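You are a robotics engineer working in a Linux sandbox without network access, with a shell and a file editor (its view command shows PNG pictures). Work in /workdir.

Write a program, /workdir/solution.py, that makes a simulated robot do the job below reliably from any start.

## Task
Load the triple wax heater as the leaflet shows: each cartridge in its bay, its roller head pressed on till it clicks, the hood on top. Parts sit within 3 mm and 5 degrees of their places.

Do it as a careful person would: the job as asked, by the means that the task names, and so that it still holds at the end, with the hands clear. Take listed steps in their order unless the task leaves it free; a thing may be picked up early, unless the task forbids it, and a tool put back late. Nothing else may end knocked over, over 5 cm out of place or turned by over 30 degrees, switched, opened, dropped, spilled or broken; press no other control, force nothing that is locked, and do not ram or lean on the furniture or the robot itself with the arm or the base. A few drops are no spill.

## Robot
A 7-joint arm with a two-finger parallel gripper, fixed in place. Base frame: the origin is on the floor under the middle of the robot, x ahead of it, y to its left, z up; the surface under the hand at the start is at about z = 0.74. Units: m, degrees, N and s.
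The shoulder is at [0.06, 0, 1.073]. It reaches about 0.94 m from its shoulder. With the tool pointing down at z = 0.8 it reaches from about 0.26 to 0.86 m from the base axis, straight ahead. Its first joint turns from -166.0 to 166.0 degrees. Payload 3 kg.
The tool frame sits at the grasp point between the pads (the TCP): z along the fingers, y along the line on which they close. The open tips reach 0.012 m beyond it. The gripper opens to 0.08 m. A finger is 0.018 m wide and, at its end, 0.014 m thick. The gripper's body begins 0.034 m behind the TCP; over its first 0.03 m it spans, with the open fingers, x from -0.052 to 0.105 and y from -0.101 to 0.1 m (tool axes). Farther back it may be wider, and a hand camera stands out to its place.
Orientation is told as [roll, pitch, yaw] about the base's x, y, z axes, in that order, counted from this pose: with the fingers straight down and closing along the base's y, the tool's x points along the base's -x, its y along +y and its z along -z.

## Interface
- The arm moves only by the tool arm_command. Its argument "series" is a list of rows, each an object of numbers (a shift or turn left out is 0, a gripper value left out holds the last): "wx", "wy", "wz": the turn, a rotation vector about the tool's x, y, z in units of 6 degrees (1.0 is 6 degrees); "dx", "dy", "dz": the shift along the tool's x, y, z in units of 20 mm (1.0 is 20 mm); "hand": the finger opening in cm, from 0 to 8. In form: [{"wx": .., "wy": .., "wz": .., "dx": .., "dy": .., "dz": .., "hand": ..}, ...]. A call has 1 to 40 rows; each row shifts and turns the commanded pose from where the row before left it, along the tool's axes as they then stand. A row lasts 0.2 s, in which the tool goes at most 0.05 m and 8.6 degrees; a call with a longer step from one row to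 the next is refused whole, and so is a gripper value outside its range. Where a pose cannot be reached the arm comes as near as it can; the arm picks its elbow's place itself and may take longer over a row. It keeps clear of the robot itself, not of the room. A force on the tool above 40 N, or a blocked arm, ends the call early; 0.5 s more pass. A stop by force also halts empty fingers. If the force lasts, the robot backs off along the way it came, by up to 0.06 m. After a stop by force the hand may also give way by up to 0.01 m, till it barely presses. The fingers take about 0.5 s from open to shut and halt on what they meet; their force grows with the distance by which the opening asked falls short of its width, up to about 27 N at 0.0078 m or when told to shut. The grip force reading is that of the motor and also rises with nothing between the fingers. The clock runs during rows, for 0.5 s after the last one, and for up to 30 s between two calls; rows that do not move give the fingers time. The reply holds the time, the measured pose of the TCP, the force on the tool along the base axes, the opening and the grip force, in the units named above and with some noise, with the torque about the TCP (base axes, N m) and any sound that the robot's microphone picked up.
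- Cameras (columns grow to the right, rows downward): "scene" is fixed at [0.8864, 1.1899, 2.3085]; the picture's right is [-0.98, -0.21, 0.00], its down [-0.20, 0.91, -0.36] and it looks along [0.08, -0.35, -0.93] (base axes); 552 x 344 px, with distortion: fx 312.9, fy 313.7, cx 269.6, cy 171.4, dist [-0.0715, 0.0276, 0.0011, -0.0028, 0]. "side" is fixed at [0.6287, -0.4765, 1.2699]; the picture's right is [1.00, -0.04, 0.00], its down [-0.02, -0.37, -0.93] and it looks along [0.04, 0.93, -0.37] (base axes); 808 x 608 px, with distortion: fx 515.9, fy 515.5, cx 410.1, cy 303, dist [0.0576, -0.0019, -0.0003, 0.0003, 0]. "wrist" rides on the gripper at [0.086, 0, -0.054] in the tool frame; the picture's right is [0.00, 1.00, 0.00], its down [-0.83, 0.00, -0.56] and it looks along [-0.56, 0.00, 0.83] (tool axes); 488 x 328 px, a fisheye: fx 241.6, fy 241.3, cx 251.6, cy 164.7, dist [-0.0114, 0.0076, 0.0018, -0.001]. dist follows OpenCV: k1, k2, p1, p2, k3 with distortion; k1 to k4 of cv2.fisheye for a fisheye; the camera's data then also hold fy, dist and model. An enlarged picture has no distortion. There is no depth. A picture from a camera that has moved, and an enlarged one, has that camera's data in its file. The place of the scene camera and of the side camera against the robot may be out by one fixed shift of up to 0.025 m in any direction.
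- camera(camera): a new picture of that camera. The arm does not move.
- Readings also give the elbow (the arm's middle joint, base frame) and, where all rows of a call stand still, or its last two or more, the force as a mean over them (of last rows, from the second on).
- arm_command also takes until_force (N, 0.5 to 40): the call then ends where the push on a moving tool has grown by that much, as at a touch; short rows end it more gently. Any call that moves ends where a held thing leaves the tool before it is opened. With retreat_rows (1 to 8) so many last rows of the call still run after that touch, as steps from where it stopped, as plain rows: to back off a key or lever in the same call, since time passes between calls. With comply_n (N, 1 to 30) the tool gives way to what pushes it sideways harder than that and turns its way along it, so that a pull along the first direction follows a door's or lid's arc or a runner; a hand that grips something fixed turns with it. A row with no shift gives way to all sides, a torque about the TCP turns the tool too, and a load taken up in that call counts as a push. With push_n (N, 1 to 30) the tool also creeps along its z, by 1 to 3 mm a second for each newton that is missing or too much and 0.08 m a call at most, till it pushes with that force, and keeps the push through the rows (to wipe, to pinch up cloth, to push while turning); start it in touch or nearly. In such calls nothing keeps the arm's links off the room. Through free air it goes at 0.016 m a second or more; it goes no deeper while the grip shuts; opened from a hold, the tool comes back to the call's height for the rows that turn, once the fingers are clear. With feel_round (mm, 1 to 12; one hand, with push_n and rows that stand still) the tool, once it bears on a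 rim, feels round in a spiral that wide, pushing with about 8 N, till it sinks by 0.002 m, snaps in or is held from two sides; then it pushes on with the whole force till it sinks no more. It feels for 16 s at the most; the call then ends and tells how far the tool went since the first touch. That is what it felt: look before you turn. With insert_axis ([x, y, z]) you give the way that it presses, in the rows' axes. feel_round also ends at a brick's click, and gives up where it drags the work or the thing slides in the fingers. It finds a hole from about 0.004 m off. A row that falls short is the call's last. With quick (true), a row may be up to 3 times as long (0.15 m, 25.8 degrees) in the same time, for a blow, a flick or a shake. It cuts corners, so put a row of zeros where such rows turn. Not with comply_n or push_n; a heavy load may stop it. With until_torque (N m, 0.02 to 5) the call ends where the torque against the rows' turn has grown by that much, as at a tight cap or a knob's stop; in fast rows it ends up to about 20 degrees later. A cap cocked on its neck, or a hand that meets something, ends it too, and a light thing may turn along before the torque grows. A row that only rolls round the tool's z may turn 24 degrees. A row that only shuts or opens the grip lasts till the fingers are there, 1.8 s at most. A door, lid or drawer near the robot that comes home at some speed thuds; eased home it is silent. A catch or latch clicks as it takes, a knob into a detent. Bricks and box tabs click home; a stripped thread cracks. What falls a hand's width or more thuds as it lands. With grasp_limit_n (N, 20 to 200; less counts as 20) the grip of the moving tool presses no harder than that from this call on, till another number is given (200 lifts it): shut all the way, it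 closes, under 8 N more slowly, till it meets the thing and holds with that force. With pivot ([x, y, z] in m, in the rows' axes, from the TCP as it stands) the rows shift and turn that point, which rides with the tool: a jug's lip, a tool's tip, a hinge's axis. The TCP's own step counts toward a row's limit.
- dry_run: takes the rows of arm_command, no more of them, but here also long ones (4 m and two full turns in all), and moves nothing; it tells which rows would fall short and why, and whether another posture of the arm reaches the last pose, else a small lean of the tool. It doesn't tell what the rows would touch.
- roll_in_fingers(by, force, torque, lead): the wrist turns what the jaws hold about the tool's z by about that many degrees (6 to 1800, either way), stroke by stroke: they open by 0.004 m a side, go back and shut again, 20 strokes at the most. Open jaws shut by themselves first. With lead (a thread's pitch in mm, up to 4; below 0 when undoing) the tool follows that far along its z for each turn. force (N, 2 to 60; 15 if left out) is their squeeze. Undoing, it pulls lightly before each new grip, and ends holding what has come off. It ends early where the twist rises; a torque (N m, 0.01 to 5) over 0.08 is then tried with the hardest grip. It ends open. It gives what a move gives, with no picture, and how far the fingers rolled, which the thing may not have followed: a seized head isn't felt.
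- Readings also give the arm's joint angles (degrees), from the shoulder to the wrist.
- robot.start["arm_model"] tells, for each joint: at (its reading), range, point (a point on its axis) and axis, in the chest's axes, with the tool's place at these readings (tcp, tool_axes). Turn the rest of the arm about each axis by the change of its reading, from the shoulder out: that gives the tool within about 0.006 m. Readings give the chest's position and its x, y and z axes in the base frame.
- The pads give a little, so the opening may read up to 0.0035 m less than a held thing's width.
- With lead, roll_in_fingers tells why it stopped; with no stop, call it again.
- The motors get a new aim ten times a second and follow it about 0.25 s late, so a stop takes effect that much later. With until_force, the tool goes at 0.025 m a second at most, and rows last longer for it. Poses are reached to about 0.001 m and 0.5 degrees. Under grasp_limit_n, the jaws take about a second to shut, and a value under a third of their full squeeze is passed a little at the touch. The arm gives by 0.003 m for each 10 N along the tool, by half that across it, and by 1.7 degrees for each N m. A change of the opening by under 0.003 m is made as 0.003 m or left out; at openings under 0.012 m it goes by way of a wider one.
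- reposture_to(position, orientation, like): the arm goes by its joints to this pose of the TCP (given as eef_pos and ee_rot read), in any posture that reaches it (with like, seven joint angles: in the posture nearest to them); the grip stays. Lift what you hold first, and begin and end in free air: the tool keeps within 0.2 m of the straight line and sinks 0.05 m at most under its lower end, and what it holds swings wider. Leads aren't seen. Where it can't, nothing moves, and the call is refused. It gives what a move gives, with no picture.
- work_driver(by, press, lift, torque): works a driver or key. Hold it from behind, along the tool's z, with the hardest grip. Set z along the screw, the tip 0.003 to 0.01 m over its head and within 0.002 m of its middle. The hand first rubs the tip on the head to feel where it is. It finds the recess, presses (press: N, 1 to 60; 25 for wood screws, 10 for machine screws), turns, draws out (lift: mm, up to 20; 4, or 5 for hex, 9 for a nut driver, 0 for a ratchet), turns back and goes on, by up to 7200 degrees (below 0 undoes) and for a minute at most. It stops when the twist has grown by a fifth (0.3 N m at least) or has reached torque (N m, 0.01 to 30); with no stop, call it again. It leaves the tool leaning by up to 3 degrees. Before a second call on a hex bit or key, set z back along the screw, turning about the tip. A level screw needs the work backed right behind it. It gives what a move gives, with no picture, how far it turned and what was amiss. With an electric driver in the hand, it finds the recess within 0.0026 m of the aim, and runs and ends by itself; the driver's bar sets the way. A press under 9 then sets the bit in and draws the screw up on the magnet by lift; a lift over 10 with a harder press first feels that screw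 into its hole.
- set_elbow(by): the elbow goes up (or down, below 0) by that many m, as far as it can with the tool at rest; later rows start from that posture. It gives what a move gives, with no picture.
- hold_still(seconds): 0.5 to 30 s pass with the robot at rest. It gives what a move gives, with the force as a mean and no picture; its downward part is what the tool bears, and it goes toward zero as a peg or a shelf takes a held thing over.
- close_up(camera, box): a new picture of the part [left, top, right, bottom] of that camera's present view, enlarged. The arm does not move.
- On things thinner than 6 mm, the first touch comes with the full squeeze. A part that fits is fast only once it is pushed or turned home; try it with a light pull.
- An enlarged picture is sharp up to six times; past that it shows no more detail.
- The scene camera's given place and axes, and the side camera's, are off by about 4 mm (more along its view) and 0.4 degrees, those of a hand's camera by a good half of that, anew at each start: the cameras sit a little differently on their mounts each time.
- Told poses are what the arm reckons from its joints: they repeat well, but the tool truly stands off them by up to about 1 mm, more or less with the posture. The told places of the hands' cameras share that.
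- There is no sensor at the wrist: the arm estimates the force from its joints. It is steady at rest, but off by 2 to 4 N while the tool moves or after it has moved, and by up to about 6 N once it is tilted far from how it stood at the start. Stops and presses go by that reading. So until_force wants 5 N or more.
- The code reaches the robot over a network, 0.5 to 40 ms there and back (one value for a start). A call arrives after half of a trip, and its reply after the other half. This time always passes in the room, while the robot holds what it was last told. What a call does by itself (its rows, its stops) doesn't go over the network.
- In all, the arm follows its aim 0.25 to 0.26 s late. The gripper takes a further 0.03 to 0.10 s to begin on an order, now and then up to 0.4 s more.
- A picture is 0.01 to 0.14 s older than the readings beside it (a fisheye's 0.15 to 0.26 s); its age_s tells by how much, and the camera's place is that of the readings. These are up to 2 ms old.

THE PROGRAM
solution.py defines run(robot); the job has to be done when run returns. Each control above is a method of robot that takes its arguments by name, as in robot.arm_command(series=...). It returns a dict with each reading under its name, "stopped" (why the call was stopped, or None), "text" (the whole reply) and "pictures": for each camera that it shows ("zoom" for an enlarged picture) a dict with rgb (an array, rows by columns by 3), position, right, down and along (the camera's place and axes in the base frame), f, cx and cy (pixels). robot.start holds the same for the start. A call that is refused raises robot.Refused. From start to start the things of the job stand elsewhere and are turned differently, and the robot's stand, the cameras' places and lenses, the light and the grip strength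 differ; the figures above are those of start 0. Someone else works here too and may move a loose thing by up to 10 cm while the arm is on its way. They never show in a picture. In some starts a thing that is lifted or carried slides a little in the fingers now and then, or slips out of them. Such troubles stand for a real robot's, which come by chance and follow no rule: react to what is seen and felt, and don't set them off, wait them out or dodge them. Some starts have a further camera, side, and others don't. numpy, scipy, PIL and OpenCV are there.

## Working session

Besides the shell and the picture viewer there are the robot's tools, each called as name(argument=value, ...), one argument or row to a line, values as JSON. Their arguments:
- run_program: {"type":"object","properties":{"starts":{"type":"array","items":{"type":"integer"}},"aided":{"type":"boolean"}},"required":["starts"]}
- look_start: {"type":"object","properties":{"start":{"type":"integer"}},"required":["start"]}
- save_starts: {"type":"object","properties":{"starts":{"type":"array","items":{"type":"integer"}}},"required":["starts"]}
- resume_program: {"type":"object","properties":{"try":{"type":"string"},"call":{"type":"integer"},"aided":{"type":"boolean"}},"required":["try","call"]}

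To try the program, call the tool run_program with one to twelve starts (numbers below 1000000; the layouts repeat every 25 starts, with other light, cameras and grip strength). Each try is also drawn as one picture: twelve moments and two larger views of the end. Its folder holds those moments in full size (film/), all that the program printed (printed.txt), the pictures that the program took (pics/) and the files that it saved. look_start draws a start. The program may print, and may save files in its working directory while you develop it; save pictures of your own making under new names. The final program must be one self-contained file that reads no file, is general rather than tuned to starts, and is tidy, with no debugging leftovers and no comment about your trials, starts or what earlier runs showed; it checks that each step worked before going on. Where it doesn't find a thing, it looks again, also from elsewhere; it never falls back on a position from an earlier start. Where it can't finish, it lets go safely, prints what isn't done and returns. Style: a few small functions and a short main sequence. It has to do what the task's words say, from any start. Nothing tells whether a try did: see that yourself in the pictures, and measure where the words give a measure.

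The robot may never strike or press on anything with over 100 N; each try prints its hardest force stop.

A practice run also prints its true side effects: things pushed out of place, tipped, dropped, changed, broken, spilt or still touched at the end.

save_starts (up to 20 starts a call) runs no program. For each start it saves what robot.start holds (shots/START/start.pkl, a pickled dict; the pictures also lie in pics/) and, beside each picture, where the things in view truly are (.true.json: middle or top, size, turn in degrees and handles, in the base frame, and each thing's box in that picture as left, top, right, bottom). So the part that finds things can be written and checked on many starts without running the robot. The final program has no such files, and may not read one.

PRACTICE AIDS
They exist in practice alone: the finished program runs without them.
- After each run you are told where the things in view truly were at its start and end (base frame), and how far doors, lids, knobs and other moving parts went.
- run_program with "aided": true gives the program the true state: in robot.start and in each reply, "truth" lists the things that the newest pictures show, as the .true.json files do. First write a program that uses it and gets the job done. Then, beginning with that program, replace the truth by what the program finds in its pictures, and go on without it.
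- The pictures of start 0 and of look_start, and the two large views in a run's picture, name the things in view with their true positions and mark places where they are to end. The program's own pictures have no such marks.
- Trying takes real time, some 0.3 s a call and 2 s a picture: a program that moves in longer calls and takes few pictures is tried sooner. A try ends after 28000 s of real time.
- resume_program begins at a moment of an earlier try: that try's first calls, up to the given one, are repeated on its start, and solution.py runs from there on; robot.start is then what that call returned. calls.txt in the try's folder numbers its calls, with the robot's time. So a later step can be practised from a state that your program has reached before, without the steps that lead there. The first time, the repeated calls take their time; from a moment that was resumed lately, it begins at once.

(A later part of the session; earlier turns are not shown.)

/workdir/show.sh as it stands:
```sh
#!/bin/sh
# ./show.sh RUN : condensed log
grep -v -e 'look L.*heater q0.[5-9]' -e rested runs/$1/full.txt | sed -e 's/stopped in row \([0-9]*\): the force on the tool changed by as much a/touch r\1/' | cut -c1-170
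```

run_program(
  starts=[5,6,7,8,9,10,11,12,13,14,16,21],
  aided=true,
)

```text
start 5: the simulator could not run this start; take another

start 6: the program ran to its end; ended at 698 s after 310 calls; force stops 0; side effects: none; picture: runs/016_start6/film.png
truly, at the start (base frame, m): triple wax heater middle [0.573, -0.024, 0.782], turned -38.0 degrees; honey wax cartridge middle [0.61, 0.275, 0.803], turned -90.0 degrees; rose wax cartridge middle [0.637, 0.157, 0.803], turned -146.0 degrees; aloe wax cartridge middle [0.527, 0.393, 0.794], turned -4.0 degrees; clear hood middle [0.66, -0.275, 0.797], turned -90.0 degrees; wide roller head middle [0.547, -0.386, 0.76], turned -163.0 degrees; narrow roller head middle [0.572, -0.189, 0.766], turned -90.0 degrees; medium roller head middle [0.589, -0.252, 0.76], turned -114.0 degrees
truly, at the end (base frame, m): triple wax heater middle [0.573, -0.024, 0.782], turned -39.0 degrees; honey wax cartridge middle [0.522, 0.017, 0.809], turned 142.0 degrees; rose wax cartridge middle [0.574, -0.024, 0.809], turned 141.0 degrees; aloe wax cartridge middle [0.625, -0.066, 0.809], turned -39.0 degrees; clear hood middle [0.574, -0.024, 0.866], turned -39.0 degrees; wide roller head middle [0.522, 0.017, 0.87], turned -39.0 degrees; narrow roller head middle [0.574, -0.024, 0.871], turned -39.0 degrees; medium roller head middle [0.625, -0.066, 0.87], turned -38.0 degrees; wax heater leaflet middle [0.891, -0.083, 0.873], turned -82.0 degrees; roller head board middle [0.62, -0.275, 0.744], turned -90.0 degrees; cartridge board middle [0.61, 0.275, 0.752], turned -90.0 degrees
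The heater is loaded. real 2199 cpu 214

start 7: the program ran to its end; ended at 742 s after 331 calls; force stops 2, the hardest at 57 N; side effects: none; picture: runs/016_start7/film.png
truly, at the start (base frame, m): triple wax heater middle [0.448, 0.448, 0.782], turned -40.0 degrees; honey wax cartridge middle [0.299, 0.596, 0.794], turned -41.0 degrees; rose wax cartridge middle [0.368, 0.636, 0.803], turned -45.0 degrees; aloe wax cartridge middle [0.141, 0.631, 0.794], turned 20.0 degrees; clear hood middle [0.785, 0.291, 0.797], turned -30.0 degrees; wide roller head middle [0.712, 0.179, 0.757], turned -35.0 degrees; narrow roller head middle [0.588, 0.286, 0.751], turned 118.0 degrees; medium roller head middle [0.67, 0.281, 0.766], turned -45.0 degrees; roller head board middle [0.704, 0.315, 0.744], turned -45.0 degrees
truly, at the end (base frame, m): triple wax heater middle [0.448, 0.448, 0.782], turned -40.0 degrees; honey wax cartridge middle [0.397, 0.491, 0.809], turned -41.0 degrees; rose wax cartridge middle [0.448, 0.449, 0.809], turned -40.0 degrees; aloe wax cartridge middle [0.498, 0.405, 0.809], turned -40.0 degrees; clear hood middle [0.448, 0.447, 0.866], turned -40.0 degrees; wide roller head middle [0.397, 0.491, 0.871], turned 139.0 degrees; narrow roller head middle [0.448, 0.449, 0.871], turned 140.0 degrees; medium roller head middle [0.498, 0.405, 0.871], turned 140.0 degrees; wax heater leaflet middle [0.741, 0.656, 0.873], turned -52.0 degrees; cartridge board middle [0.308, 0.696, 0.752], turned -45.0 degrees; roller head board middle [0.704, 0.315, 0.744], turned -45.0 degrees
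Looking again: the rose cartridge slipped out of the fingers.
The heater is loaded. real 2208 cpu 225

start 8: the program did not end by itself; ended at 70 s after 44 calls; force stops 0; side effects: none; picture: runs/016_start8/film.png
truly, at the start (base frame, m): triple wax heater middle [0.285, 0.566, 0.782], turned -86.0 degrees; honey wax cartridge middle [0.152, 0.671, 0.794], turned 79.0 degrees; rose wax cartridge middle [0.192, 0.742, 0.803], turned -45.0 degrees; aloe wax cartridge middle [0.07, 0.717, 0.752], turned -176.0 degrees; clear hood middle [0.628, 0.375, 0.797], turned -44.0 degrees; wide roller head middle [0.578, 0.328, 0.76], turned -150.0 degrees; narrow roller head middle [0.439, 0.427, 0.761], turned -152.0 degrees; medium roller head middle [0.472, 0.378, 0.76], turned -123.0 degrees
truly, at the end (base frame, m): triple wax heater middle [0.285, 0.566, 0.782], turned -86.0 degrees; honey wax cartridge middle [0.152, 0.671, 0.794], turned 79.0 degrees; rose wax cartridge middle [0.192, 0.742, 0.803], turned -45.0 degrees; aloe wax cartridge middle [0.07, 0.717, 0.752], turned -176.0 degrees; clear hood middle [0.628, 0.375, 0.797], turned -44.0 degrees; wide roller head middle [0.578, 0.328, 0.76], turned -150.0 degrees; narrow roller head middle [0.439, 0.427, 0.761], turned -152.0 degrees; medium roller head middle [0.472, 0.378, 0.76], turned -123.0 degrees

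start 9: the simulator could not run this start; take another

start 10: the program ran to its end; ended at 823 s after 383 calls; force stops 1, the hardest at 45 N; side effects: none; picture: runs/016_start10/film.png
truly, at the start (base frame, m): triple wax heater middle [0.414, 0.589, 0.782], turned 32.0 degrees; honey wax cartridge middle [0.272, 0.803, 0.803], turned -45.0 degrees; rose wax cartridge middle [0.194, 0.741, 0.752], turned -94.0 degrees; aloe wax cartridge middle [0.142, 0.83, 0.794], turned -164.0 degrees; clear hood middle [0.772, 0.365, 0.797], turned 126.0 degrees; wide roller head middle [0.667, 0.282, 0.753], turned 119.0 degrees; narrow roller head middle [0.594, 0.464, 0.761], turned -65.0 degrees; medium roller head middle [0.574, 0.375, 0.751], turned 134.0 degrees
truly, at the end (base frame, m): triple wax heater middle [0.414, 0.589, 0.782], turned 32.0 degrees; honey wax cartridge middle [0.358, 0.555, 0.809], turned 32.0 degrees; rose wax cartridge middle [0.415, 0.59, 0.809], turned -148.0 degrees; aloe wax cartridge middle [0.471, 0.625, 0.809], turned -148.0 degrees; clear hood middle [0.415, 0.589, 0.866], turned 32.0 degrees; wide roller head middle [0.358, 0.555, 0.87], turned -148.0 degrees; narrow roller head middle [0.415, 0.59, 0.87], turned -149.0 degrees; medium roller head middle [0.471, 0.625, 0.871], turned 31.0 degrees; wax heater leaflet middle [0.635, 0.801, 0.873], turned -42.0 degrees; cartridge board middle [0.272, 0.803, 0.752], turned -45.0 degrees; roller head board middle [0.668, 0.421, 0.744], turned -45.0 degrees
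Looking again: the wide head slipped out of the fingers.
Looking again: the medium head slipped out of the fingers.
The heater is loaded. real 2378 cpu 228

start 11: the program did not end by itself; ended at 76 s after 44 calls; force stops 0; side effects: none; picture: runs/016_start11/film.png
truly, at the start (base frame, m): triple wax heater middle [0.466, 0.541, 0.782], turned 180.0 degrees; honey wax cartridge middle [0.308, 0.767, 0.803], turned -45.0 degrees; rose wax cartridge middle [0.387, 0.684, 0.803], turned -50.0 degrees; aloe wax cartridge middle [0.233, 0.75, 0.794], turned 115.0 degrees; clear hood middle [0.832, 0.356, 0.796], turned 149.0 degrees; wide roller head middle [0.726, 0.33, 0.76], turned 110.0 degrees; narrow roller head middle [0.546, 0.401, 0.753], turned -66.0 degrees; medium roller head middle [0.627, 0.332, 0.757], turned -168.0 degrees; cartridge board middle [0.307, 0.767, 0.752], turned -45.0 degrees
truly, at the end (base frame, m): triple wax heater middle [0.466, 0.541, 0.782], turned 180.0 degrees; honey wax cartridge middle [0.308, 0.767, 0.803], turned -45.0 degrees; rose wax cartridge middle [0.387, 0.684, 0.803], turned -50.0 degrees; aloe wax cartridge middle [0.233, 0.75, 0.794], turned 115.0 degrees; clear hood middle [0.832, 0.356, 0.796], turned 149.0 degrees; wide roller head middle [0.726, 0.33, 0.76], turned 110.0 degrees; narrow roller head middle [0.546, 0.401, 0.753], turned -66.0 degrees; medium roller head middle [0.627, 0.332, 0.757], turned -168.0 degrees

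start 12: the simulator could not run this start; take another

start 13: the program ran to its end; ended at 766 s after 338 calls; force stops 0; side effects: none; picture: runs/016_start13/film.png
truly, at the start (base frame, m): triple wax heater middle [0.359, 0.504, 0.782], turned 133.0 degrees; honey wax cartridge middle [0.201, 0.616, 0.794], turned -144.0 degrees; rose wax cartridge middle [0.275, 0.682, 0.803], turned -44.0 degrees; aloe wax cartridge middle [0.064, 0.761, 0.794], turned -81.0 degrees; clear hood middle [0.719, 0.345, 0.794], turned -43.0 degrees; wide roller head middle [0.661, 0.187, 0.751], turned 43.0 degrees; narrow roller head middle [0.483, 0.351, 0.761], turned 47.0 degrees; medium roller head middle [0.549, 0.338, 0.76], turned -88.0 degrees; roller head board middle [0.598, 0.35, 0.744], turned -45.0 degrees; wax heater leaflet middle [0.65, 0.643, 0.873], turned -42.0 degrees
truly, at the end (base frame, m): triple wax heater middle [0.359, 0.504, 0.782], turned 133.0 degrees; honey wax cartridge middle [0.404, 0.455, 0.809], turned -47.0 degrees; rose wax cartridge middle [0.359, 0.504, 0.809], turned -47.0 degrees; aloe wax cartridge middle [0.314, 0.553, 0.809], turned -47.0 degrees; clear hood middle [0.359, 0.505, 0.866], turned 133.0 degrees; wide roller head middle [0.404, 0.455, 0.87], turned 133.0 degrees; narrow roller head middle [0.359, 0.504, 0.87], turned 133.0 degrees; medium roller head middle [0.314, 0.553, 0.871], turned 133.0 degrees; wax heater leaflet middle [0.65, 0.643, 0.873], turned -42.0 degrees; cartridge board middle [0.213, 0.742, 0.752], turned -44.0 degrees; roller head board middle [0.598, 0.35, 0.744], turned -45.0 degrees
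Looking again: the heater is not as expected.
The heater is loaded. real 2293 cpu 254

start 14: the program ran to its end; ended at 540 s after 276 calls; force stops 0; side effects: none; picture: runs/016_start14/film.png
truly, at the start (base frame, m): triple wax heater middle [0.366, 0.441, 0.782], turned -42.0 degrees; honey wax cartridge middle [0.225, 0.675, 0.803], turned -41.0 degrees; rose wax cartridge middle [0.29, 0.618, 0.803], turned -41.0 degrees; aloe wax cartridge middle [0.065, 0.796, 0.752], turned 66.0 degrees; clear hood middle [0.661, 0.343, 0.797], turned -45.0 degrees; wide roller head middle [0.663, 0.153, 0.753], turned 2.0 degrees; narrow roller head middle [0.519, 0.351, 0.761], turned 1.0 degrees; medium roller head middle [0.599, 0.281, 0.766], turned -45.0 degrees; roller head board middle [0.633, 0.315, 0.744], turned -45.0 degrees
truly, at the end (base frame, m): triple wax heater middle [0.366, 0.441, 0.782], turned -42.0 degrees; honey wax cartridge middle [0.318, 0.486, 0.809], turned -42.0 degrees; rose wax cartridge middle [0.367, 0.441, 0.809], turned -42.0 degrees; aloe wax cartridge middle [0.101, 0.839, 0.752], turned 66.0 degrees; clear hood middle [0.661, 0.343, 0.797], turned -45.0 degrees; wide roller head middle [0.663, 0.153, 0.753], turned 2.0 degrees; narrow roller head middle [0.519, 0.351, 0.761], turned 1.0 degrees; medium roller head middle [0.599, 0.281, 0.766], turned -45.0 degrees
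Looking again: the hand met something on its way down to the aloe cartridge.
Looking again: there is no way to take the aloe cartridge.
Looking again: there is no way to take the aloe cartridge.
Looking again: there is no way to take the aloe cartridge.
Looking again: there is no way to take the aloe cartridge.
Looking again: there is no way to take the aloe cartridge.
Looking again: there is no way to take the aloe cartridge.
Looking again: there is no way to take the aloe cartridge.
Looking again: there is no way to take the aloe cartridge.
Looking again: there is no way to take the aloe cartridge.
DEV CAP; left: ['aloe cartridge', 'hood', 'medium head', 'narrow head', 'wide head'] real 1589 cpu 179

start 16: the program ran to its end; ended at 1358 s after 644 calls; force stops 0; side effects: roll honey head is still touched; picture: runs/016_start16/film.png
truly, at the start (base frame, m): triple wax heater middle [0.409, 0.611, 0.782], turned 22.0 degrees; honey wax cartridge middle [0.373, 0.713, 0.752], turned -119.0 degrees; rose wax cartridge middle [0.208, 0.709, 0.752], turned -170.0 degrees; aloe wax cartridge middle [0.124, 0.835, 0.794], turned -101.0 degrees; clear hood middle [0.661, 0.484, 0.797], turned -45.0 degrees; wide roller head middle [0.691, 0.345, 0.76], turned 72.0 degrees; narrow roller head middle [0.483, 0.47, 0.753], turned 105.0 degrees; medium roller head middle [0.576, 0.461, 0.76], turned 48.0 degrees
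truly, at the end (base frame, m): triple wax heater middle [0.409, 0.611, 0.782], turned 22.0 degrees; honey wax cartridge middle [0.349, 0.587, 0.809], turned -158.0 degrees; rose wax cartridge middle [0.409, 0.612, 0.809], turned -158.0 degrees; aloe wax cartridge middle [0.471, 0.637, 0.809], turned -158.0 degrees; clear hood middle [0.519, 0.301, 0.788], turned -41.0 degrees; wide roller head middle [0.35, 0.584, 0.954], turned 22.0 degrees; narrow roller head middle [0.409, 0.612, 0.87], turned -158.0 degrees; medium roller head middle [0.576, 0.461, 0.76], turned 48.0 degrees; cartridge board middle [0.236, 0.838, 0.752], turned -45.0 degrees; wax heater leaflet middle [0.589, 0.815, 0.873], turned -43.0 degrees; roller head board middle [0.633, 0.456, 0.744], turned -45.0 degrees
Looking again: the wide head is not as expected.
Looking again: the wide head is not as expected.
Looking again: the wide head is not as expected.
Looking again: the wide head is not as expected.
Looking again: the wide head is not as expected.
Looking again: the wide head is not as expected.
Looking again: the wide head is not as expected.
Looking again: the wide head is not as expected.
Looking again: the wide head is not as expected.
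Looking again: the wide head is not as expected.
DEV CAP; left: ['hood', 'medium head', 'wide head'] real 3314 cpu 348

start 21: the program ran to its end; ended at 1237 s after 555 calls; force stops 0; side effects: none; picture: runs/016_start21/film.png
truly, at the start (base frame, m): triple wax heater middle [0.385, 0.498, 0.782], turned 9.0 degrees; honey wax cartridge middle [0.202, 0.624, 0.758], turned -103.0 degrees; rose wax cartridge middle [0.179, 0.568, 0.752], turned 80.0 degrees; aloe wax cartridge middle [0.097, 0.709, 0.752], turned -156.0 degrees; clear hood middle [0.63, 0.382, 0.797], turned -46.0 degrees; wide roller head middle [0.61, 0.213, 0.757], turned 55.0 degrees; narrow roller head middle [0.521, 0.348, 0.761], turned 42.0 degrees; medium roller head middle [0.567, 0.32, 0.766], turned -46.0 degrees; roller head board middle [0.602, 0.354, 0.744], turned -46.0 degrees
truly, at the end (base frame, m): triple wax heater middle [0.385, 0.498, 0.782], turned 9.0 degrees; honey wax cartridge middle [0.32, 0.488, 0.809], turned -171.0 degrees; rose wax cartridge middle [0.386, 0.499, 0.809], turned 9.0 degrees; aloe wax cartridge middle [0.45, 0.508, 0.809], turned 9.0 degrees; clear hood middle [0.386, 0.499, 0.866], turned -171.0 degrees; wide roller head middle [0.32, 0.488, 0.87], turned -171.0 degrees; narrow roller head middle [0.386, 0.499, 0.871], turned 9.0 degrees; medium roller head middle [0.45, 0.508, 0.87], turned -171.0 degrees; wax heater leaflet middle [0.587, 0.676, 0.873], turned -43.0 degrees; roller head board middle [0.602, 0.354, 0.744], turned -46.0 degrees; cartridge board middle [0.202, 0.732, 0.752], turned -45.0 degrees
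Looking again: the honey cartridge has been slid aside.
Looking again: the wide head is not as expected.
Looking again: the hood does not go into its seat.
Looking again: the hood does not go into its seat.
The heater is loaded. real 3417 cpu 402
```

```bash
cd /workdir; ls runs/016_start8 runs/016_start11 runs/016_start5 2>&1; cat runs/016_start8/printed.txt; tail -5 runs/016_start8/calls.txt; cat runs/016_start11/printed.txt; dmesg 2>/dev/null | tail -5; du -sh runs/016_*
```

```text
runs/016_start11:
calls.txt
film
film.png
pics
printed.txt
solution.py

runs/016_start5:
pics
printed.txt
solution.py

runs/016_start8:
calls.txt
film
film.png
pics
printed.txt
solution.py
40 51.4 s close_up
41 51.5 s close_up
42 51.6 s close_up
43 51.7 s close_up
44 69.5 s arm_command
82M	runs/016_start10
15M	runs/016_start11
11M	runs/016_start12
64M	runs/016_start13
51M	runs/016_start14
97M	runs/016_start16
90M	runs/016_start21
9.8M	runs/016_start5
58M	runs/016_start6
66M	runs/016_start7
14M	runs/016_start8
9.8M	runs/016_start9
```

```bash
cd /workdir && ./show.sh 016_start14 | head -150
```

```text
[  18] elbow [71.7, 26.2, 35.5, 80.4, -11.6, 77.6, 96.6] -> [90.6, 22.8, 10.7, 80.5, -0.5, 76.8, 90.4] None
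[  60] survey #43 mount [-1.9  0.3  1.7 -0.1  0.1 -0.1]
         heater [0.366 0.441 0.786] t0 q0.70 0.68 err(0.5 -0.3 0.5 y-0.5 t0.1)
         leaflet [0.498 0.7   0.872] t0 q0.73 0.55 
         roller board [0.632 0.314 0.744] t0 q0.85 0.64 err(-0.6 -1.2 -0.0 y-0.2 t0.0)
         cartridge board [0.226 0.673 0.752] t0 q0.78 0.67 err(0.7 -1.2 0.5 y-0.3 t0.1)
         honey cartridge [0.225 0.674 0.804] t0 q0.78 0.71 err(0.1 -0.6 0.1 y-0.1 t0.1)
         rose cartridge [0.29  0.618 0.804] t0 q0.80 0.70 err(-0.0 0.1 0.2 y0.1 t0.3)
         aloe cartridge [0.065 0.796 0.753] t90 q0.85 0.63 err(0.6 -0.6 1.3 y-0.1 t-0.2)
         hood [0.66  0.343 0.797] t0 q0.86 0.67 err(-0.6 -0.2 -0.6 y-0.4 t0.3)
         medium head [0.598 0.281 0.768] t1 q0.73 0.60 err(-0.7 -0.0 0.9 y-0.8 t0.6)
         narrow head [0.518 0.35  0.761] t90 q0.86 0.61 err(-1.0 -0.1 0.1 y-0.8 t0.5)
         wide head [0.662 0.153 0.753] t120 q0.57 0.59 err(-1.0 0.4 0.4 y-0.3 t0.0)
[  85]    look L27 #48 honey cartridge q0.81 0.91 d1.1mm 0.1deg err(0.8 -1.5 -0.0 y-0.0 t0.0)
[  90] TAKE #49 honey cartridge t0 c0.9 w25/45 l0>0 SEAT q [ 77.  37.  -0.  93.   0.  50. -63.]
[  97]    holds 25 37.8
[ 101]    look L29 #57 honey cartridge q0.77 0.91 d1.7mm 1.3deg err(-0.3 -0.1 -1.7 y0.1 t1.1)
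[ 107]    look L31 #60 honey cartridge q0.76 0.91 d0.2mm 0.2deg err(-0.2 -1.1 -1.1 y-0.4 t-0.4)
[ 111]   #62 [] touch r8 [-4.5, -3.8, 3.0]
[ 116]    let go #62 off [-0.9  0.6 -1.3] [ 0.2 -0.2  0.1] [-4.5, -3.8, 3.0]
[ 120]    seat L33 honey cartridge True q0.76 0.86 dz -1.2 click False
[ 120] SEATED honey cartridge
[ 130]    look L35 #70 rose cartridge q0.77 0.93 d1.3mm 0.3deg err(0.6 -1.0 -0.0 y-0.1 t0.0)
[ 134] TAKE #71 rose cartridge t0 c1.0 w25/45 l3>3 SEAT q [ 70.  31.  -1. 103.   5.  45. -73.]
[ 142]    holds 25 37.6
[ 146]    look L37 #79 rose cartridge q0.83 0.92 d2.3mm 1.1deg err(0.3 -0.4 -1.3 y-0.3 t0.0)
[ 152]    look L39 #82 rose cartridge q0.83 0.91 d0.5mm 0.2deg err(0.2 -1.5 -1.8 y-0.2 t-0.7)
[ 154]   #84 [] touch r8 [-4.1, -2.1, 3.3]
[ 159]    let go #84 off [-0.2  1.  -1.3] [ 0.2 -0.1  0.1] [-4.1, -2.1, 3.3]
[ 163]    seat L41 rose cartridge True q0.79 0.88 dz -0.6 click False
[ 163] SEATED rose cartridge
[ 172]    look L43 #93 aloe cartridge q0.88 0.89 d2.4mm 0.2deg err(0.6 -0.7 -1.0 y-0.2 t-0.4)
[ 177] TAKE #94 aloe cartridge t90 c23.8 w56/76 l6>6 t90 [-0.04  0.66] q [ 85.  66.   5.  54.   2.  57. -69.]
[ 177]   #95 [] touch r4 [-0.5, -0.7, 2.0]
Looking again: the hand met something on its way down to the aloe cartridge.
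[ 204] elbow [53.7, 24.9, -46.1, 85.7, 15.0, 76.7, -98.9] -> [47.1, 22.5, -37.2, 85.9, 10.5, 76.0, -96.3] None
[ 222] survey #116 mount [-1.9  0.3  1.7 -0.1  0.1 -0.1]
         heater [0.367 0.44  0.805] t0 q0.66 0.68 err(1.0 -0.9 0.7 y-0.3 t0.0)
         leaflet [0.498 0.699 0.872] t0 q0.73 0.53 err(2.3 0.4 -0.6 y-0.5 t0.0)
         roller board [0.633 0.314 0.744] t0 q0.84 0.64 err(-0.5 -1.2 0.1 y-0.3 t0.0)
         cartridge board [0.225 0.673 0.752] t0 q0.88 0.68 err(0.5 -1.1 0.3 y-0.2 t0.1)
         aloe cartridge [0.101 0.839 0.753] t90 q0.86 0.57 err(0.4 -0.5 1.1 y0.6 t-0.2)
         hood [0.661 0.342 0.795] t0 q0.89 0.76 err(0.3 -0.6 -2.3 y0.4 t0.5)
         medium head [0.599 0.281 0.767] t3 q0.78 0.65 err(-0.3 -0.5 -0.2 y-0.5 t3.4)
         narrow head [0.519 0.35  0.76 ] t93 q0.85 0.68 err(-0.4 -0.3 -1.3 y-2.1 t2.7)
         wide head [0.663 0.152 0.753] t119 q0.56 0.63 err(-0.1 -0.6 0.6 y-0.3 t-0.9)
Looking again: there is no way to take the aloe cartridge.
[ 261] survey #136 mount [-1.9  0.3  1.7 -0.1  0.1 -0.1]
         heater [0.367 0.44  0.805] t0 q0.67 0.69 err(0.8 -0.8 0.5 y-0.4 t0.0)
         leaflet [0.498 0.699 0.872] t0 q0.73 0.56 err(2.2 0.2 -0.6 y-0.4 t0.0)
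         roller board [0.633 0.313 0.744] t0 q0.85 0.66 err(-0.4 -1.6 -0.2 y-0.1 t0.1)
         cartridge board [0.225 0.673 0.752] t0 q0.88 0.70 err(0.4 -1.2 0.2 y-0.4 t0.1)
         aloe cartridge [0.101 0.839 0.753] t90 q0.85 0.58 err(0.3 -0.5 1.5 y0.6 t-0.3)
         hood [0.662 0.342 0.794] t1 q0.89 0.79 err(0.6 -0.9 -3.3 y0.2 t0.6)
         medium head [0.599 0.28  0.766] t4 q0.81 0.67 err(-0.2 -0.6 -0.7 y-0.2 t4.0)
         narrow head [0.519 0.35  0.759] t93 q0.88 0.69 err(-0.3 -0.7 -1.9 y-1.2 t2.8)
         wide head [0.663 0.151 0.753] t119 q0.60 0.62 err(0.2 -1.3 0.2 y-0.1 t-0.7)
Looking again: there is no way to take the aloe cartridge.
[ 298] survey #156 mount [-1.9  0.3  1.7 -0.1  0.1 -0.1]
         heater [0.367 0.44  0.805] t0 q0.67 0.69 err(1.0 -1.1 0.7 y-0.3 t0.0)
         leaflet [0.498 0.699 0.872] t0 q0.73 0.54 err(2.3 0.4 -0.6 y-0.5 t0.0)
         roller board [0.633 0.314 0.744] t0 q0.84 0.62 err(-0.4 -1.4 0.0 y-0.1 t0.1)
         cartridge board [0.226 0.673 0.752] t0 q0.88 0.67 err(0.5 -1.2 0.3 y-0.4 t0.1)
         aloe cartridge [0.101 0.839 0.754] t90 q0.83 0.53 err(0.2 -0.5 1.5 y0.6 t-0.2)
         hood [0.661 0.342 0.795] t0 q0.88 0.77 err(0.4 -0.8 -2.2 y0.2 t0.3)
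         medium head [0.599 0.281 0.766] t4 q0.79 0.67 err(-0.4 -0.4 -0.4 y-0.7 t4.3)
         narrow head [0.519 0.35  0.759] t94 q0.85 0.70 err(-0.3 -0.5 -1.6 y-0.9 t3.5)
         wide head [0.663 0.152 0.754] t120 q0.58 0.65 err(0.3 -0.6 1.5 y0.7 t0.3)
Looking again: there is no way to take the aloe cartridge.
[ 335] survey #176 mount [-1.9  0.3  1.7 -0.1  0.1 -0.1]
         heater [0.367 0.44  0.805] t0 q0.67 0.68 err(0.9 -0.9 0.5 y-0.4 t0.0)
         leaflet [0.498 0.699 0.871] t0 q0.73 0.53 err(2.3 0.3 -0.6 y-0.5 t0.0)
         roller board [0.632 0.313 0.744] t0 q0.85 0.63 err(-0.6 -1.5 -0.1 y-0.1 t0.1)
         cartridge board [0.225 0.673 0.752] t0 q0.88 0.68 err(0.5 -1.4 0.2 y-0.3 t0.1)
         aloe cartridge [0.1   0.838 0.754] t90 q0.85 0.56 err(-0.0 -0.8 1.8 y0.6 t-0.3)
         hood [0.661 0.342 0.795] t0 q0.89 0.76 err(0.4 -0.9 -2.4 y0.5 t0.5)
         medium head [0.599 0.28  0.766] t4 q0.78 0.66 err(-0.4 -0.6 -0.5 y-0.8 t4.1)
         narrow head [0.519 0.35  0.759] t94 q0.86 0.66 err(-0.2 -0.4 -1.9 y-2.1 t4.1)
         wide head [0.663 0.151 0.753] t119 q0.57 0.61 err(0.0 -1.0 0.8 y0.2 t-0.6)
Looking again: there is no way to take the aloe cartridge.
[ 377] survey #196 mount [-1.9  0.3  1.7 -0.1  0.1 -0.1]
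         heater [0.367 0.44  0.805] t0 q0.68 0.70 err(0.9 -0.8 0.6 y-0.4 t0.1)
         leaflet [0.498 0.699 0.872] t0 q0.73 0.55 err(2.2 0.4 -0.6 y-0.5 t0.0)
         roller board [0.632 0.314 0.744] t0 q0.84 0.65 err(-0.6 -1.4 -0.0 y-0.2 t0.1)
         cartridge board [0.225 0.673 0.752] t0 q0.88 0.68 err(0.5 -1.2 0.3 y-0.3 t0.1)
         aloe cartridge [0.101 0.839 0.753] t90 q0.86 0.63 err(0.2 -0.5 1.1 y0.6 t-0.1)
         hood [0.661 0.342 0.795] t1 q0.89 0.79 err(0.2 -1.0 -2.5 y0.6 t0.7)
         medium head [0.598 0.281 0.767] t5 q0.79 0.67 err(-0.8 -0.5 0.3 y-0.6 t4.7)
         narrow head [0.519 0.35  0.759] t95 q0.84 0.68 err(-0.3 -0.4 -2.0 y-1.1 t4.8)
         wide head [0.663 0.152 0.753] t120 q0.60 0.64 err(0.1 -0.8 0.6 y-0.0 t-0.5)
Looking again: there is no way to take the aloe cartridge.
[ 420] survey #216 mount [-1.9  0.3  1.7 -0.1  0.1 -0.1]
         heater [0.367 0.44  0.805] t0 q0.68 0.69 err(0.9 -0.8 0.7 y-0.4 t0.0)
         leaflet [0.498 0.699 0.872] t0 q0.73 0.53 err(2.1 0.4 -0.6 y-0.5 t0.0)
         roller board [0.632 0.314 0.744] t0 q0.84 0.65 err(-0.6 -1.4 0.1 y-0.2 t0.1)
         cartridge board [0.226 0.673 0.752] t0 q0.87 0.68 err(0.5 -1.3 0.3 y-0.4 t0.1)
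         aloe cartridge [0.101 0.839 0.753] t90 q0.86 0.57 err(0.3 -0.6 1.4 y0.5 t-0.1)
         hood [0.661 0.342 0.795] t0 q0.89 0.77 err(0.2 -0.9 -2.3 y0.6 t0.5)
         medium head [0.598 0.28  0.767] t4 q0.80 0.66 err(-0.6 -0.6 0.4 y-0.6 t4.4)
         narrow head [0.519 0.35  0.759] t93 q0.86 0.68 err(-0.1 -0.5 -1.9 y-1.3 t2.9)
         wide head [0.663 0.152 0.753] t120 q0.61 0.65 err(-0.1 -0.5 0.7 y-0.2 t-0.2)
Looking again: there is no way to take the aloe cartridge.
[ 461] survey #236 mount [-1.9  0.3  1.7 -0.1  0.1 -0.1]
         heater [0.367 0.44  0.805] t0 q0.67 0.70 err(0.8 -0.8 0.5 y-0.4 t0.0)
         leaflet [0.498 0.7   0.872] t0 q0.74 0.54 err(2.1 0.5 -0.6 y-0.5 t0.0)
         roller board [0.632 0.314 0.744] t0 q0.84 0.65 err(-0.5 -1.4 -0.0 y-0.1 t0.1)
         cartridge board [0.225 0.673 0.752] t0 q0.88 0.69 err(0.4 -1.1 0.2 y-0.3 t0.0)
         aloe cartridge [0.1   0.839 0.754] t90 q0.86 0.61 err(0.1 -0.8 1.7 y0.6 t-0.3)
         hood [0.661 0.342 0.795] t1 q0.88 0.78 err(0.1 -0.9 -2.5 y0.6 t0.8)
         medium head [0.598 0.28  0.767] t4 q0.81 0.65 err(-0.7 -0.7 0.4 y-0.2 t4.2)
         narrow head [0.519 0.35  0.759] t94 q0.85 0.68 err(-0.5 -0.3 -2.0 y-1.4 t4.2)
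         wide head [0.663 0.152 0.753] t120 q0.57 0.64 err(0.1 -0.8 0.6 y-0.5 t-0.5)
Looking again: there is no way to take the aloe cartridge.
[ 498] survey #256 mount [-1.9  0.3  1.7 -0.1  0.1 -0.1]
         heater [0.367 0.44  0.805] t0 q0.67 0.68 err(0.9 -0.8 0.6 y-0.3 t0.0)
         leaflet [0.498 0.7   0.872] t0 q0.73 0.54 err(2.1 0.5 -0.6 y-0.5 t0.0)
         roller board [0.633 0.314 0.744] t0 q0.85 0.66 err(-0.5 -1.2 -0.0 y-0.2 t0.1)
         cartridge board [0.225 0.673 0.752] t0 q0.88 0.68 err(0.4 -1.1 0.2 y-0.3 t0.1)
         aloe cartridge [0.1   0.838 0.754] t90 q0.85 0.57 err(0.1 -1.0 1.9 y0.6 t-0.2)
         hood [0.661 0.342 0.795] t1 q0.89 0.77 err(0.3 -0.7 -2.6 y0.6 t0.7)
         medium head [0.598 0.28  0.767] t4 q0.78 0.66 err(-0.5 -0.7 -0.0 y-0.3 t3.7)
         narrow head [0.519 0.35  0.759] t94 q0.83 0.69 err(-0.4 -0.2 -1.9 y-1.4 t3.6)
         wide head [0.663 0.152 0.753] t119 q0.56 0.61 err(0.2 -0.5 0.4 y0.3 t-0.6)
Looking again: there is no way to take the aloe cartridge.
[ 540] survey #276 mount [-1.9  0.3  1.7 -0.1  0.1 -0.1]
         heater [0.367 0.44  0.805] t0 q0.67 0.69 err(0.9 -0.9 0.7 y-0.3 t0.0)
         leaflet [0.498 0.7   0.872] t0 q0.73 0.55 err(2.2 0.4 -0.6 y-0.5 t0.0)
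         roller board [0.632 0.314 0.744] t0 q0.84 0.65 err(-0.7 -1.4 0.1 y-0.2 t0.1)
         cartridge board [0.225 0.673 0.752] t0 q0.88 0.70 err(0.5 -1.0 0.3 y-0.3 t0.1)
         aloe cartridge [0.1   0.839 0.753] t90 q0.84 0.60 err(0.1 -0.8 1.3 y0.6 t-0.2)
         hood [0.661 0.342 0.795] t1 q0.89 0.77 err(0.2 -0.8 -2.5 y0.6 t0.7)
         medium head [0.598 0.28  0.766] t3 q0.80 0.65 err(-0.5 -0.6 -0.3 y-0.5 t3.4)
         narrow head [0.518 0.35  0.759] t94 q0.84 0.69 err(-0.5 -0.2 -1.8 y-1.0 t3.8)
         wide head [0.663 0.152 0.753] t119 q0.57 0.66 err(-0.1 -0.7 0.1 y-1.5 t-0.5)
Looking again: there is no way to take the aloe cartridge.
DEV CAP; left: ['aloe cartridge', 'hood', 'medium head', 'narrow head', 'wide head']
```

```bash
cd /workdir && ./show.sh 016_start16 | grep -v '^         ' | head -230
```

```text
[  66] survey #44 mount [-1.2  0.3  0.8 -0.2 -0.1  0.1]
[ 132]    look L29 #49 honey cartridge q0.87 0.95 d0.7mm 0.3deg err(0.5 -0.5 0.9 y-0.3 t-0.3)
[ 136] TAKE #50 honey cartridge t90 c25.9 w56/76 l18>18 t90 [0.36 0.42] q [ 62.  69.  19.  49. -39.  71. -66.]
[ 144]    holds 56 29.2
[ 150]    look L31 #58 honey cartridge q0.86 0.96 d1.4mm 0.1deg err(-0.0 -0.4 -0.5 y-0.2 t-0.1)
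[ 156]    let go #60 off [-0.4 -0.2 -0. ] [-0.   0.2 -0.3] [-1.7, 1.3, -1.5]
[ 164]    look L33 #66 honey cartridge q0.83 0.93 d1.6mm 0.3deg err(0.8 -0.5 0.6 y0.2 t-0.1)
[ 168] TAKE #67 honey cartridge t90 c9.0 w56/76 l27>63 t0 [0.48 0.3 ] q [  -3.   30.   40.  135.   19.   26. -114.]
[ 177]    holds 56 29.3
[ 177] elbow [-4.4, 25.2, 42.0, 135.3, 20.8, 29.8, -113.5] -> [3.9, 22.7, 34.4, 134.7, 28.0, 31.5, -118.5] None
[ 186]    look L35 #76 honey cartridge q0.74 0.93 d2.0mm 1.6deg err(0.6 -2.3 0.3 y-0.1 t1.7)
[ 189]   #78 [] touch r4 [-1.6, -3.7, -2.5]
[ 191]    let go #78 off [-0.3 -0.   1.3] [-0.   0.1  0.1] [-1.6, -3.7, -2.5]
[ 206]    look L37 #85 honey cartridge q0.78 0.94 d3.3mm 0.1deg err(-0.5 -0.1 -0.0 y0.1 t0.0)
[ 210] TAKE #86 honey cartridge t0 c0.9 w25/45 l3>3 SEAT q [ 26.  14.  10. 132.  -2.  37.  17.]
[ 217]    holds 25 29.4
[ 222]    look L39 #94 honey cartridge q0.78 0.91 d1.0mm 1.4deg err(0.5 0.4 -0.9 y0.4 t1.1)
[ 227]    look L41 #97 honey cartridge q0.78 0.92 d0.2mm 0.3deg err(0.5 0.5 -1.0 y0.2 t-0.6)
[ 230]   #99 [] touch r8 [-3.5, -5.8, 1.2]
[ 234]    let go #99 off [ 3.8  0.9 -1.4] [-0.  -0.7 -0. ] [-3.5, -5.8, 1.2]
[ 238]    seat L43 honey cartridge True q0.73 0.79 dz 1.1 click False
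[ 238] SEATED honey cartridge
[ 248]    look L45 #108 rose cartridge q0.84 0.96 d0.5mm 0.3deg err(0.1 -0.5 0.6 y0.4 t-0.1)
[ 253] TAKE #109 rose cartridge t90 c10.0 w56/76 l18>72 t0 [0.16 0.66] q [ 52.  48.  27. 100. -28.  22.  -8.]
[ 261]    holds 56 29.2
[ 269]    look L47 #117 rose cartridge q0.55 0.92 d1.5mm 0.4deg err(0.9 0.1 1.8 y-0.5 t0.2)
[ 272]   #119 [] touch r4 [-3.3, -2.7, 0.3]
[ 274]    let go #119 off [ 1.6 -0.   1.2] [-0.1 -0.1  0.4] [-3.3, -2.7, 0.3]
[ 288]    look L49 #126 rose cartridge q0.76 0.91 d1.7mm 0.3deg err(-0.1 0.3 -0.0 y0.3 t0.0)
[ 292] TAKE #127 rose cartridge t0 c0.8 w25/45 l0>0 SEAT q [ 59.  37.  25.  99. -20.  48.  -7.]
[ 300]    holds 25 29.2
[ 306]    look L51 #135 rose cartridge q0.63 0.93 d1.2mm 1.4deg err(0.6 -0.1 -0.9 y0.2 t1.3)
[ 313]    look L53 #138 rose cartridge q0.72 0.88 d0.3mm 0.2deg err(-0.1 -0.3 -0.0 y0.1 t-1.7)
[ 319]   #140 [] touch r8 [-2.3, -4.1, 0.9]
[ 324]    let go #140 off [ 0.7  0.6 -0.9] [-0.1 -0.   0.2] [-2.3, -4.1, 0.9]
[ 328]    seat L55 rose cartridge True q0.77 0.81 dz 0.5 click False
[ 328] SEATED rose cartridge
[ 336]    look L57 #148 aloe cartridge q0.78 0.90 d0.5mm 0.3deg err(-0.2 -0.2 -0.0 y0.0 t0.0)
[ 344] TAKE #149 aloe cartridge t0 c2.5 w25/45 l15>15 SEAT q [ 76.  63.  18.  54. -23.  50.  16.]
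[ 352]    holds 25 28.9
[ 358]    look L59 #157 aloe cartridge q0.70 0.94 d1.2mm 0.6deg err(-0.1 -0.3 -0.3 y-0.0 t0.4)
[ 363]    look L61 #160 aloe cartridge q0.73 0.94 d1.2mm 0.5deg err(1.1 0.3 -0.7 y-0.0 t-0.5)
[ 366]   #162 [] touch r8 [-1.3, 0.1, -2.2]
[ 371]    let go #162 off [ 1.9  0.3 -0.6] [-0.  -0.3 -0.1] [-1.3, 0.1, -2.2]
[ 374]    seat L63 aloe cartridge True q0.56 0.83 dz -0.8 click False
[ 374] SEATED aloe cartridge
[ 384]    look L65 #171 narrow head q0.86 0.85 d1.0mm 1.4deg err(-0.7 -0.5 0.8 y-0.1 t-1.7)
[ 390] TAKE #172 narrow head t83 c13.6 w54/74 l29>36 t18 [0.4  0.38] q [36. 49. 10. 82.  6. 75. 27.]
[ 399]    holds 54 29.0
[ 407]    look L67 #180 narrow head q0.84 0.88 d1.8mm 1.1deg err(-0.3 0.3 -0.5 y-0.0 t-1.3)
[ 416]    let go #182 off [ 0.6  0.2 -0.2] [-0.2  0.1  0.2] [0.9, 0.1, -0.3]
[ 422] elbow [-8.2, 34.6, 46.9, 125.8, 13.0, 45.6, -124.0] -> [6.2, 28.5, 32.7, 125.0, 25.9, 48.6, -132.9] None
[ 430]    look L69 #190 narrow head q0.78 0.78 d3.2mm 1.7deg err(-0.6 -0.1 0.5 y1.7 t0.0)
[ 437] TAKE #191 narrow head t0 c1.5 w24/44 l3>3 SEAT q [ 37.  23.  10. 133.  -9.  28.  -7.]
[ 445]    holds 24 28.6
[ 449]    look L71 #199 narrow head q0.66 0.82 d0.4mm 0.4deg err(-1.0 0.1 0.1 y0.9 t-0.8)
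[ 458]    look L73 #202 narrow head q0.67 0.83 d0.5mm 0.2deg err(-0.8 -0.1 0.4 y0.8 t0.3)
[ 465]   #204 ['heard: snap'] touch r3 [-1.0, -0.3, 0.3]
[ 467]    let go #204 off [ 0.1 -0.6 -0.4] [ 0.2  0.2 -0.2] [-1.0, -0.3, 0.3]
[ 470]    seat L75 narrow head True q0.76 0.77 dz -0.5 click True
[ 470] SEATED narrow head
[ 481]    look L77 #213 hood q0.71 0.88 d0.5mm 0.1deg err(0.5 0.3 -1.0 y-0.1 t0.0)
[ 486] TAKE #214 hood t0 c7.2 w20/40 l0>0 t0 [0.52 0.3 ] q [38. 53.  2. 64. -2. 63. 24.]
[ 494]    holds 19 28.9
[ 498]    look L79 #222 hood q0.80 0.83 d1.2mm 0.8deg err(0.5 -0.4 -0.9 y0.1 t1.1)
[ 507]    let go #224 off [-1.1 -0.   0. ] [-0.1  0.2 -0. ] [-2.0, -0.8, -1.2]
[ 521]    look L81 #231 wide head q0.69 0.92 d1.5mm 1.1deg err(1.2 -0.3 0.4 y0.6 t1.3)
[ 526] TAKE #232 wide head t111 c20.3 w54/74 l27>57 t27 [0.16 0.66] q [  12.   70.   26.   47.   -7.   86. -135.]
[ 534]    holds 54 29.3
[ 544]    look L83 #241 wide head q0.74 0.88 d1.3mm 2.1deg err(0.1 0.2 0.3 y0.3 t-0.3)
[ 547]   #243 [] touch r4 [-1.8, -1.6, 1.7]
[ 550]    let go #243 off [0.  0.7 1.2] [-0.2 -0.1 -0.1] [-1.8, -1.6, 1.7]
[ 562]    look L85 #250 wide head q0.64 0.80 d7.9mm 0.1deg err(0.2 -0.6 0.4 y-0.0 t0.1)
[ 570] TAKE #251 wide head t0 c1.3 w24/44 l0>0 SEAT q [ 47.  51.  40.  97. -42.  49.   6.]
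[ 578]    holds 24 29.1
[ 578] elbow [46.7, 48.0, 41.1, 97.7, -40.0, 50.3, 5.1] -> [62.2, 40.9, 22.2, 99.2, -21.4, 44.3, -5.2] None
[ 584]    look L87 #260 wide head q0.24 0.76 d0.3mm 0.4deg err(-0.9 -0.4 0.1 y0.2 t0.5)
Looking again: the wide head is not as expected.
[ 596]   #264 [] touch r6 [-2.9, 1.6, -3.0]
[ 600]    let go #264 off [-145.7  140.  -113.1] [ 0.   0.1 -2.5] [-2.9, 1.6, -3.0]
[ 644] survey #288 mount [-1.2  0.3  0.8 -0.2 -0.1  0.1]
[ 654]    look L96 #293 wide head q0.60 0.82 d0.6mm 1.7deg err(-0.5 -0.5 0.5 y-0.0 t0.0)
[ 660] TAKE #294 wide head t0 c1.3 w24/44 l0>0 SEAT q [ 73.  42.  10.  98. -10.  40.  68.]
[ 668]    holds 23 28.5
[ 671]    look L98 #302 wide head q0.24 0.76 d1.0mm 0.1deg err(-0.5 -0.3 -0.5 y-0.2 t0.3)
Looking again: the wide head is not as expected.
[ 683]   #306 [] touch r6 [-0.4, -0.1, -0.9]
[ 688]    let go #306 off [ 146.1 -139.7 -112.2] [-0.4 -0.2 -1.9] [-0.4, -0.1, -0.9]
[ 732] survey #330 mount [-1.2  0.3  0.8 -0.2 -0.1  0.1]
[ 746]    look L107 #335 wide head q0.64 0.82 d0.8mm 1.9deg err(-1.1 -0.5 0.5 y0.3 t0.0)
[ 751] TAKE #336 wide head t0 c1.3 w24/44 l0>0 SEAT q [73. 42.  9. 98. -9. 41. 67.]
[ 759]    holds 23 29.2
[ 763]    look L109 #344 wide head q0.23 0.77 d1.1mm 0.3deg err(-0.4 -0.8 0.1 y0.0 t0.6)
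Looking again: the wide head is not as expected.
[ 772]   #348 [] touch r6 [-1.1, -1.4, 0.4]
[ 776]    let go #348 off [-146.4  140.9 -112.2] [ 0.2  0.1 -2. ] [-1.1, -1.4, 0.4]
[ 819] survey #372 mount [-1.2  0.3  0.8 -0.2 -0.1  0.1]
[ 828]    look L118 #377 wide head q0.59 0.81 d0.7mm 1.5deg err(-0.6 0.0 0.5 y0.4 t0.0)
[ 834] TAKE #378 wide head t0 c1.3 w24/44 l0>0 SEAT q [73. 42.  9. 98. -9. 40. 66.]
[ 842]    holds 23 28.9
[ 845]    look L120 #386 wide head q0.20 0.78 d0.8mm 0.4deg err(-0.6 -0.2 0.4 y-0.0 t0.4)
Looking again: the wide head is not as expected.
[ 855]   #390 [] touch r6 [0.2, -1.4, 1.8]
[ 859]    let go #390 off [-145.6  139.1 -112.7] [ 0.  -0.2 -2.1] [0.2, -1.4, 1.8]
[ 902] survey #414 mount [-1.2  0.3  0.8 -0.2 -0.1  0.1]
[ 914]    look L129 #419 wide head q0.58 0.82 d0.8mm 2.0deg err(-1.1 -0.0 0.5 y0.4 t0.0)
[ 919] TAKE #420 wide head t0 c1.3 w24/44 l0>0 SEAT q [74. 42.  8. 99. -8. 40. 66.]
[ 926]    holds 24 28.8
[ 930]    look L131 #428 wide head q0.29 0.77 d0.5mm 0.5deg err(-1.3 -0.3 0.1 y-0.3 t0.4)
[ 937]    look L133 #431 wide head q0.20 0.79 d0.3mm 0.2deg err(-0.4 -0.5 -0.3 y0.2 t0.4)
Looking again: the wide head is not as expected.
[ 947]   #435 [] touch r6 [-1.5, -2.4, 0.5]
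[ 952]    let go #435 off [ 146.5 -139.1 -113.6] [ 0.1 -0.1 -1.6] [-1.5, -2.4, 0.5]
[ 994] survey #459 mount [-1.2  0.3  0.8 -0.2 -0.1  0.1]
[1003]    look L142 #464 wide head q0.65 0.83 d1.0mm 2.0deg err(-0.8 -0.8 0.5 y0.4 t0.0)
[1009] TAKE #465 wide head t0 c1.3 w24/44 l0>0 SEAT q [75. 42.  7. 99. -7. 40. 65.]
[1017]    holds 23 29.1
[1020]    look L144 #473 wide head q0.29 0.79 d1.0mm 0.3deg err(-1.1 -0.5 -0.4 y-0.1 t0.5)
[1028]    look L146 #476 wide head q0.26 0.79 d0.3mm 0.1deg err(-0.9 -0.1 -0.7 y0.3 t0.2)
Looking again: the wide head is not as expected.
[1037]   #480 [] touch r6 [-0.8, -0.1, -0.8]
[1041]    let go #480 off [-146.   139.6 -113.4] [ 0.1 -0.  -2.1] [-0.8, -0.1, -0.8]
[1084] survey #504 mount [-1.2  0.3  0.8 -0.2 -0.1  0.1]
[1094]    look L155 #509 wide head q0.63 0.83 d1.1mm 1.9deg err(-1.2 -0.6 0.5 y0.5 t0.0)
[1100] TAKE #510 wide head t0 c1.3 w24/44 l0>0 SEAT q [76. 41.  6. 99. -6. 39. 64.]
[1109]    holds 24 29.5
[1112]    look L157 #518 wide head q0.20 0.76 d0.7mm 0.4deg err(-0.3 -0.6 0.1 y0.3 t-0.4)
Looking again: the wide head is not as expected.
[1121]   #522 [] touch r6 [-0.7, -1.7, -0.3]
[1126]    let go #522 off [-146.5  139.7 -113. ] [-0.1 -0.2 -2.2] [-0.7, -1.7, -0.3]
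[1168] survey #546 mount [-1.2  0.3  0.8 -0.2 -0.1  0.1]
[1178]    look L166 #551 wide head q0.59 0.80 d0.7mm 1.7deg err(-1.0 -0.2 0.5 y0.0 t0.0)
[1183] TAKE #552 wide head t0 c1.3 w24/44 l0>0 SEAT q [76. 41.  6. 99. -6. 40. 65.]
[1190]    holds 23 29.0
[1194]    look L168 #560 wide head q0.21 0.76 d0.2mm 0.3deg err(-0.8 0.2 -0.0 y0.2 t0.3)
Looking again: the wide head is not as expected.
[1203]   #564 [] touch r6 [-1.2, -1.8, 0.7]
[1207]    let go #564 off [-147.1  139.6 -112.5] [-0.  -0.  -1.8] [-1.2, -1.8, 0.7]
[1250] survey #588 mount [-1.2  0.3  0.8 -0.2 -0.1  0.1]
[1259]    look L177 #593 wide head q0.65 0.80 d0.9mm 1.8deg err(-0.8 -0.0 0.5 y0.6 t0.0)
[1265] TAKE #594 wide head t0 c1.3 w24/44 l0>0 SEAT q [75. 42.  7. 99. -7. 40. 65.]
[1272]    holds 23 29.2
[1276]    look L179 #602 wide head q0.27 0.77 d0.7mm 0.2deg err(-0.5 -0.6 0.3 y0.1 t0.4)
Looking again: the wide head is not as expected.
[1285]   #606 [] touch r6 [-1.4, -1.9, 0.3]
[1289]    let go #606 off [-146.9  138.8 -112.6] [-0.   0.1 -1.9] [-1.4, -1.9, 0.3]
[1332] survey #630 mount [-1.2  0.3  0.8 -0.2 -0.1  0.1]
[1342]    look L188 #635 wide head q0.63 0.81 d0.9mm 1.8deg err(-0.9 -0.6 0.5 y0.2 t0.0)
[1346] TAKE #636 wide head t0 c1.3 w24/44 l0>0 SEAT q [76. 42.  6. 99. -6. 40. 65.]
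[1354]    holds 24 29.7
[1357]    look L190 #644 wide head q0.26 0.78 d0.3mm 0.3deg err(-0.9 -0.4 -0.4 y-0.3 t0.3)
Looking again: the wide head is not as expected.
DEV CAP; left: ['hood', 'medium head', 'wide head']
```

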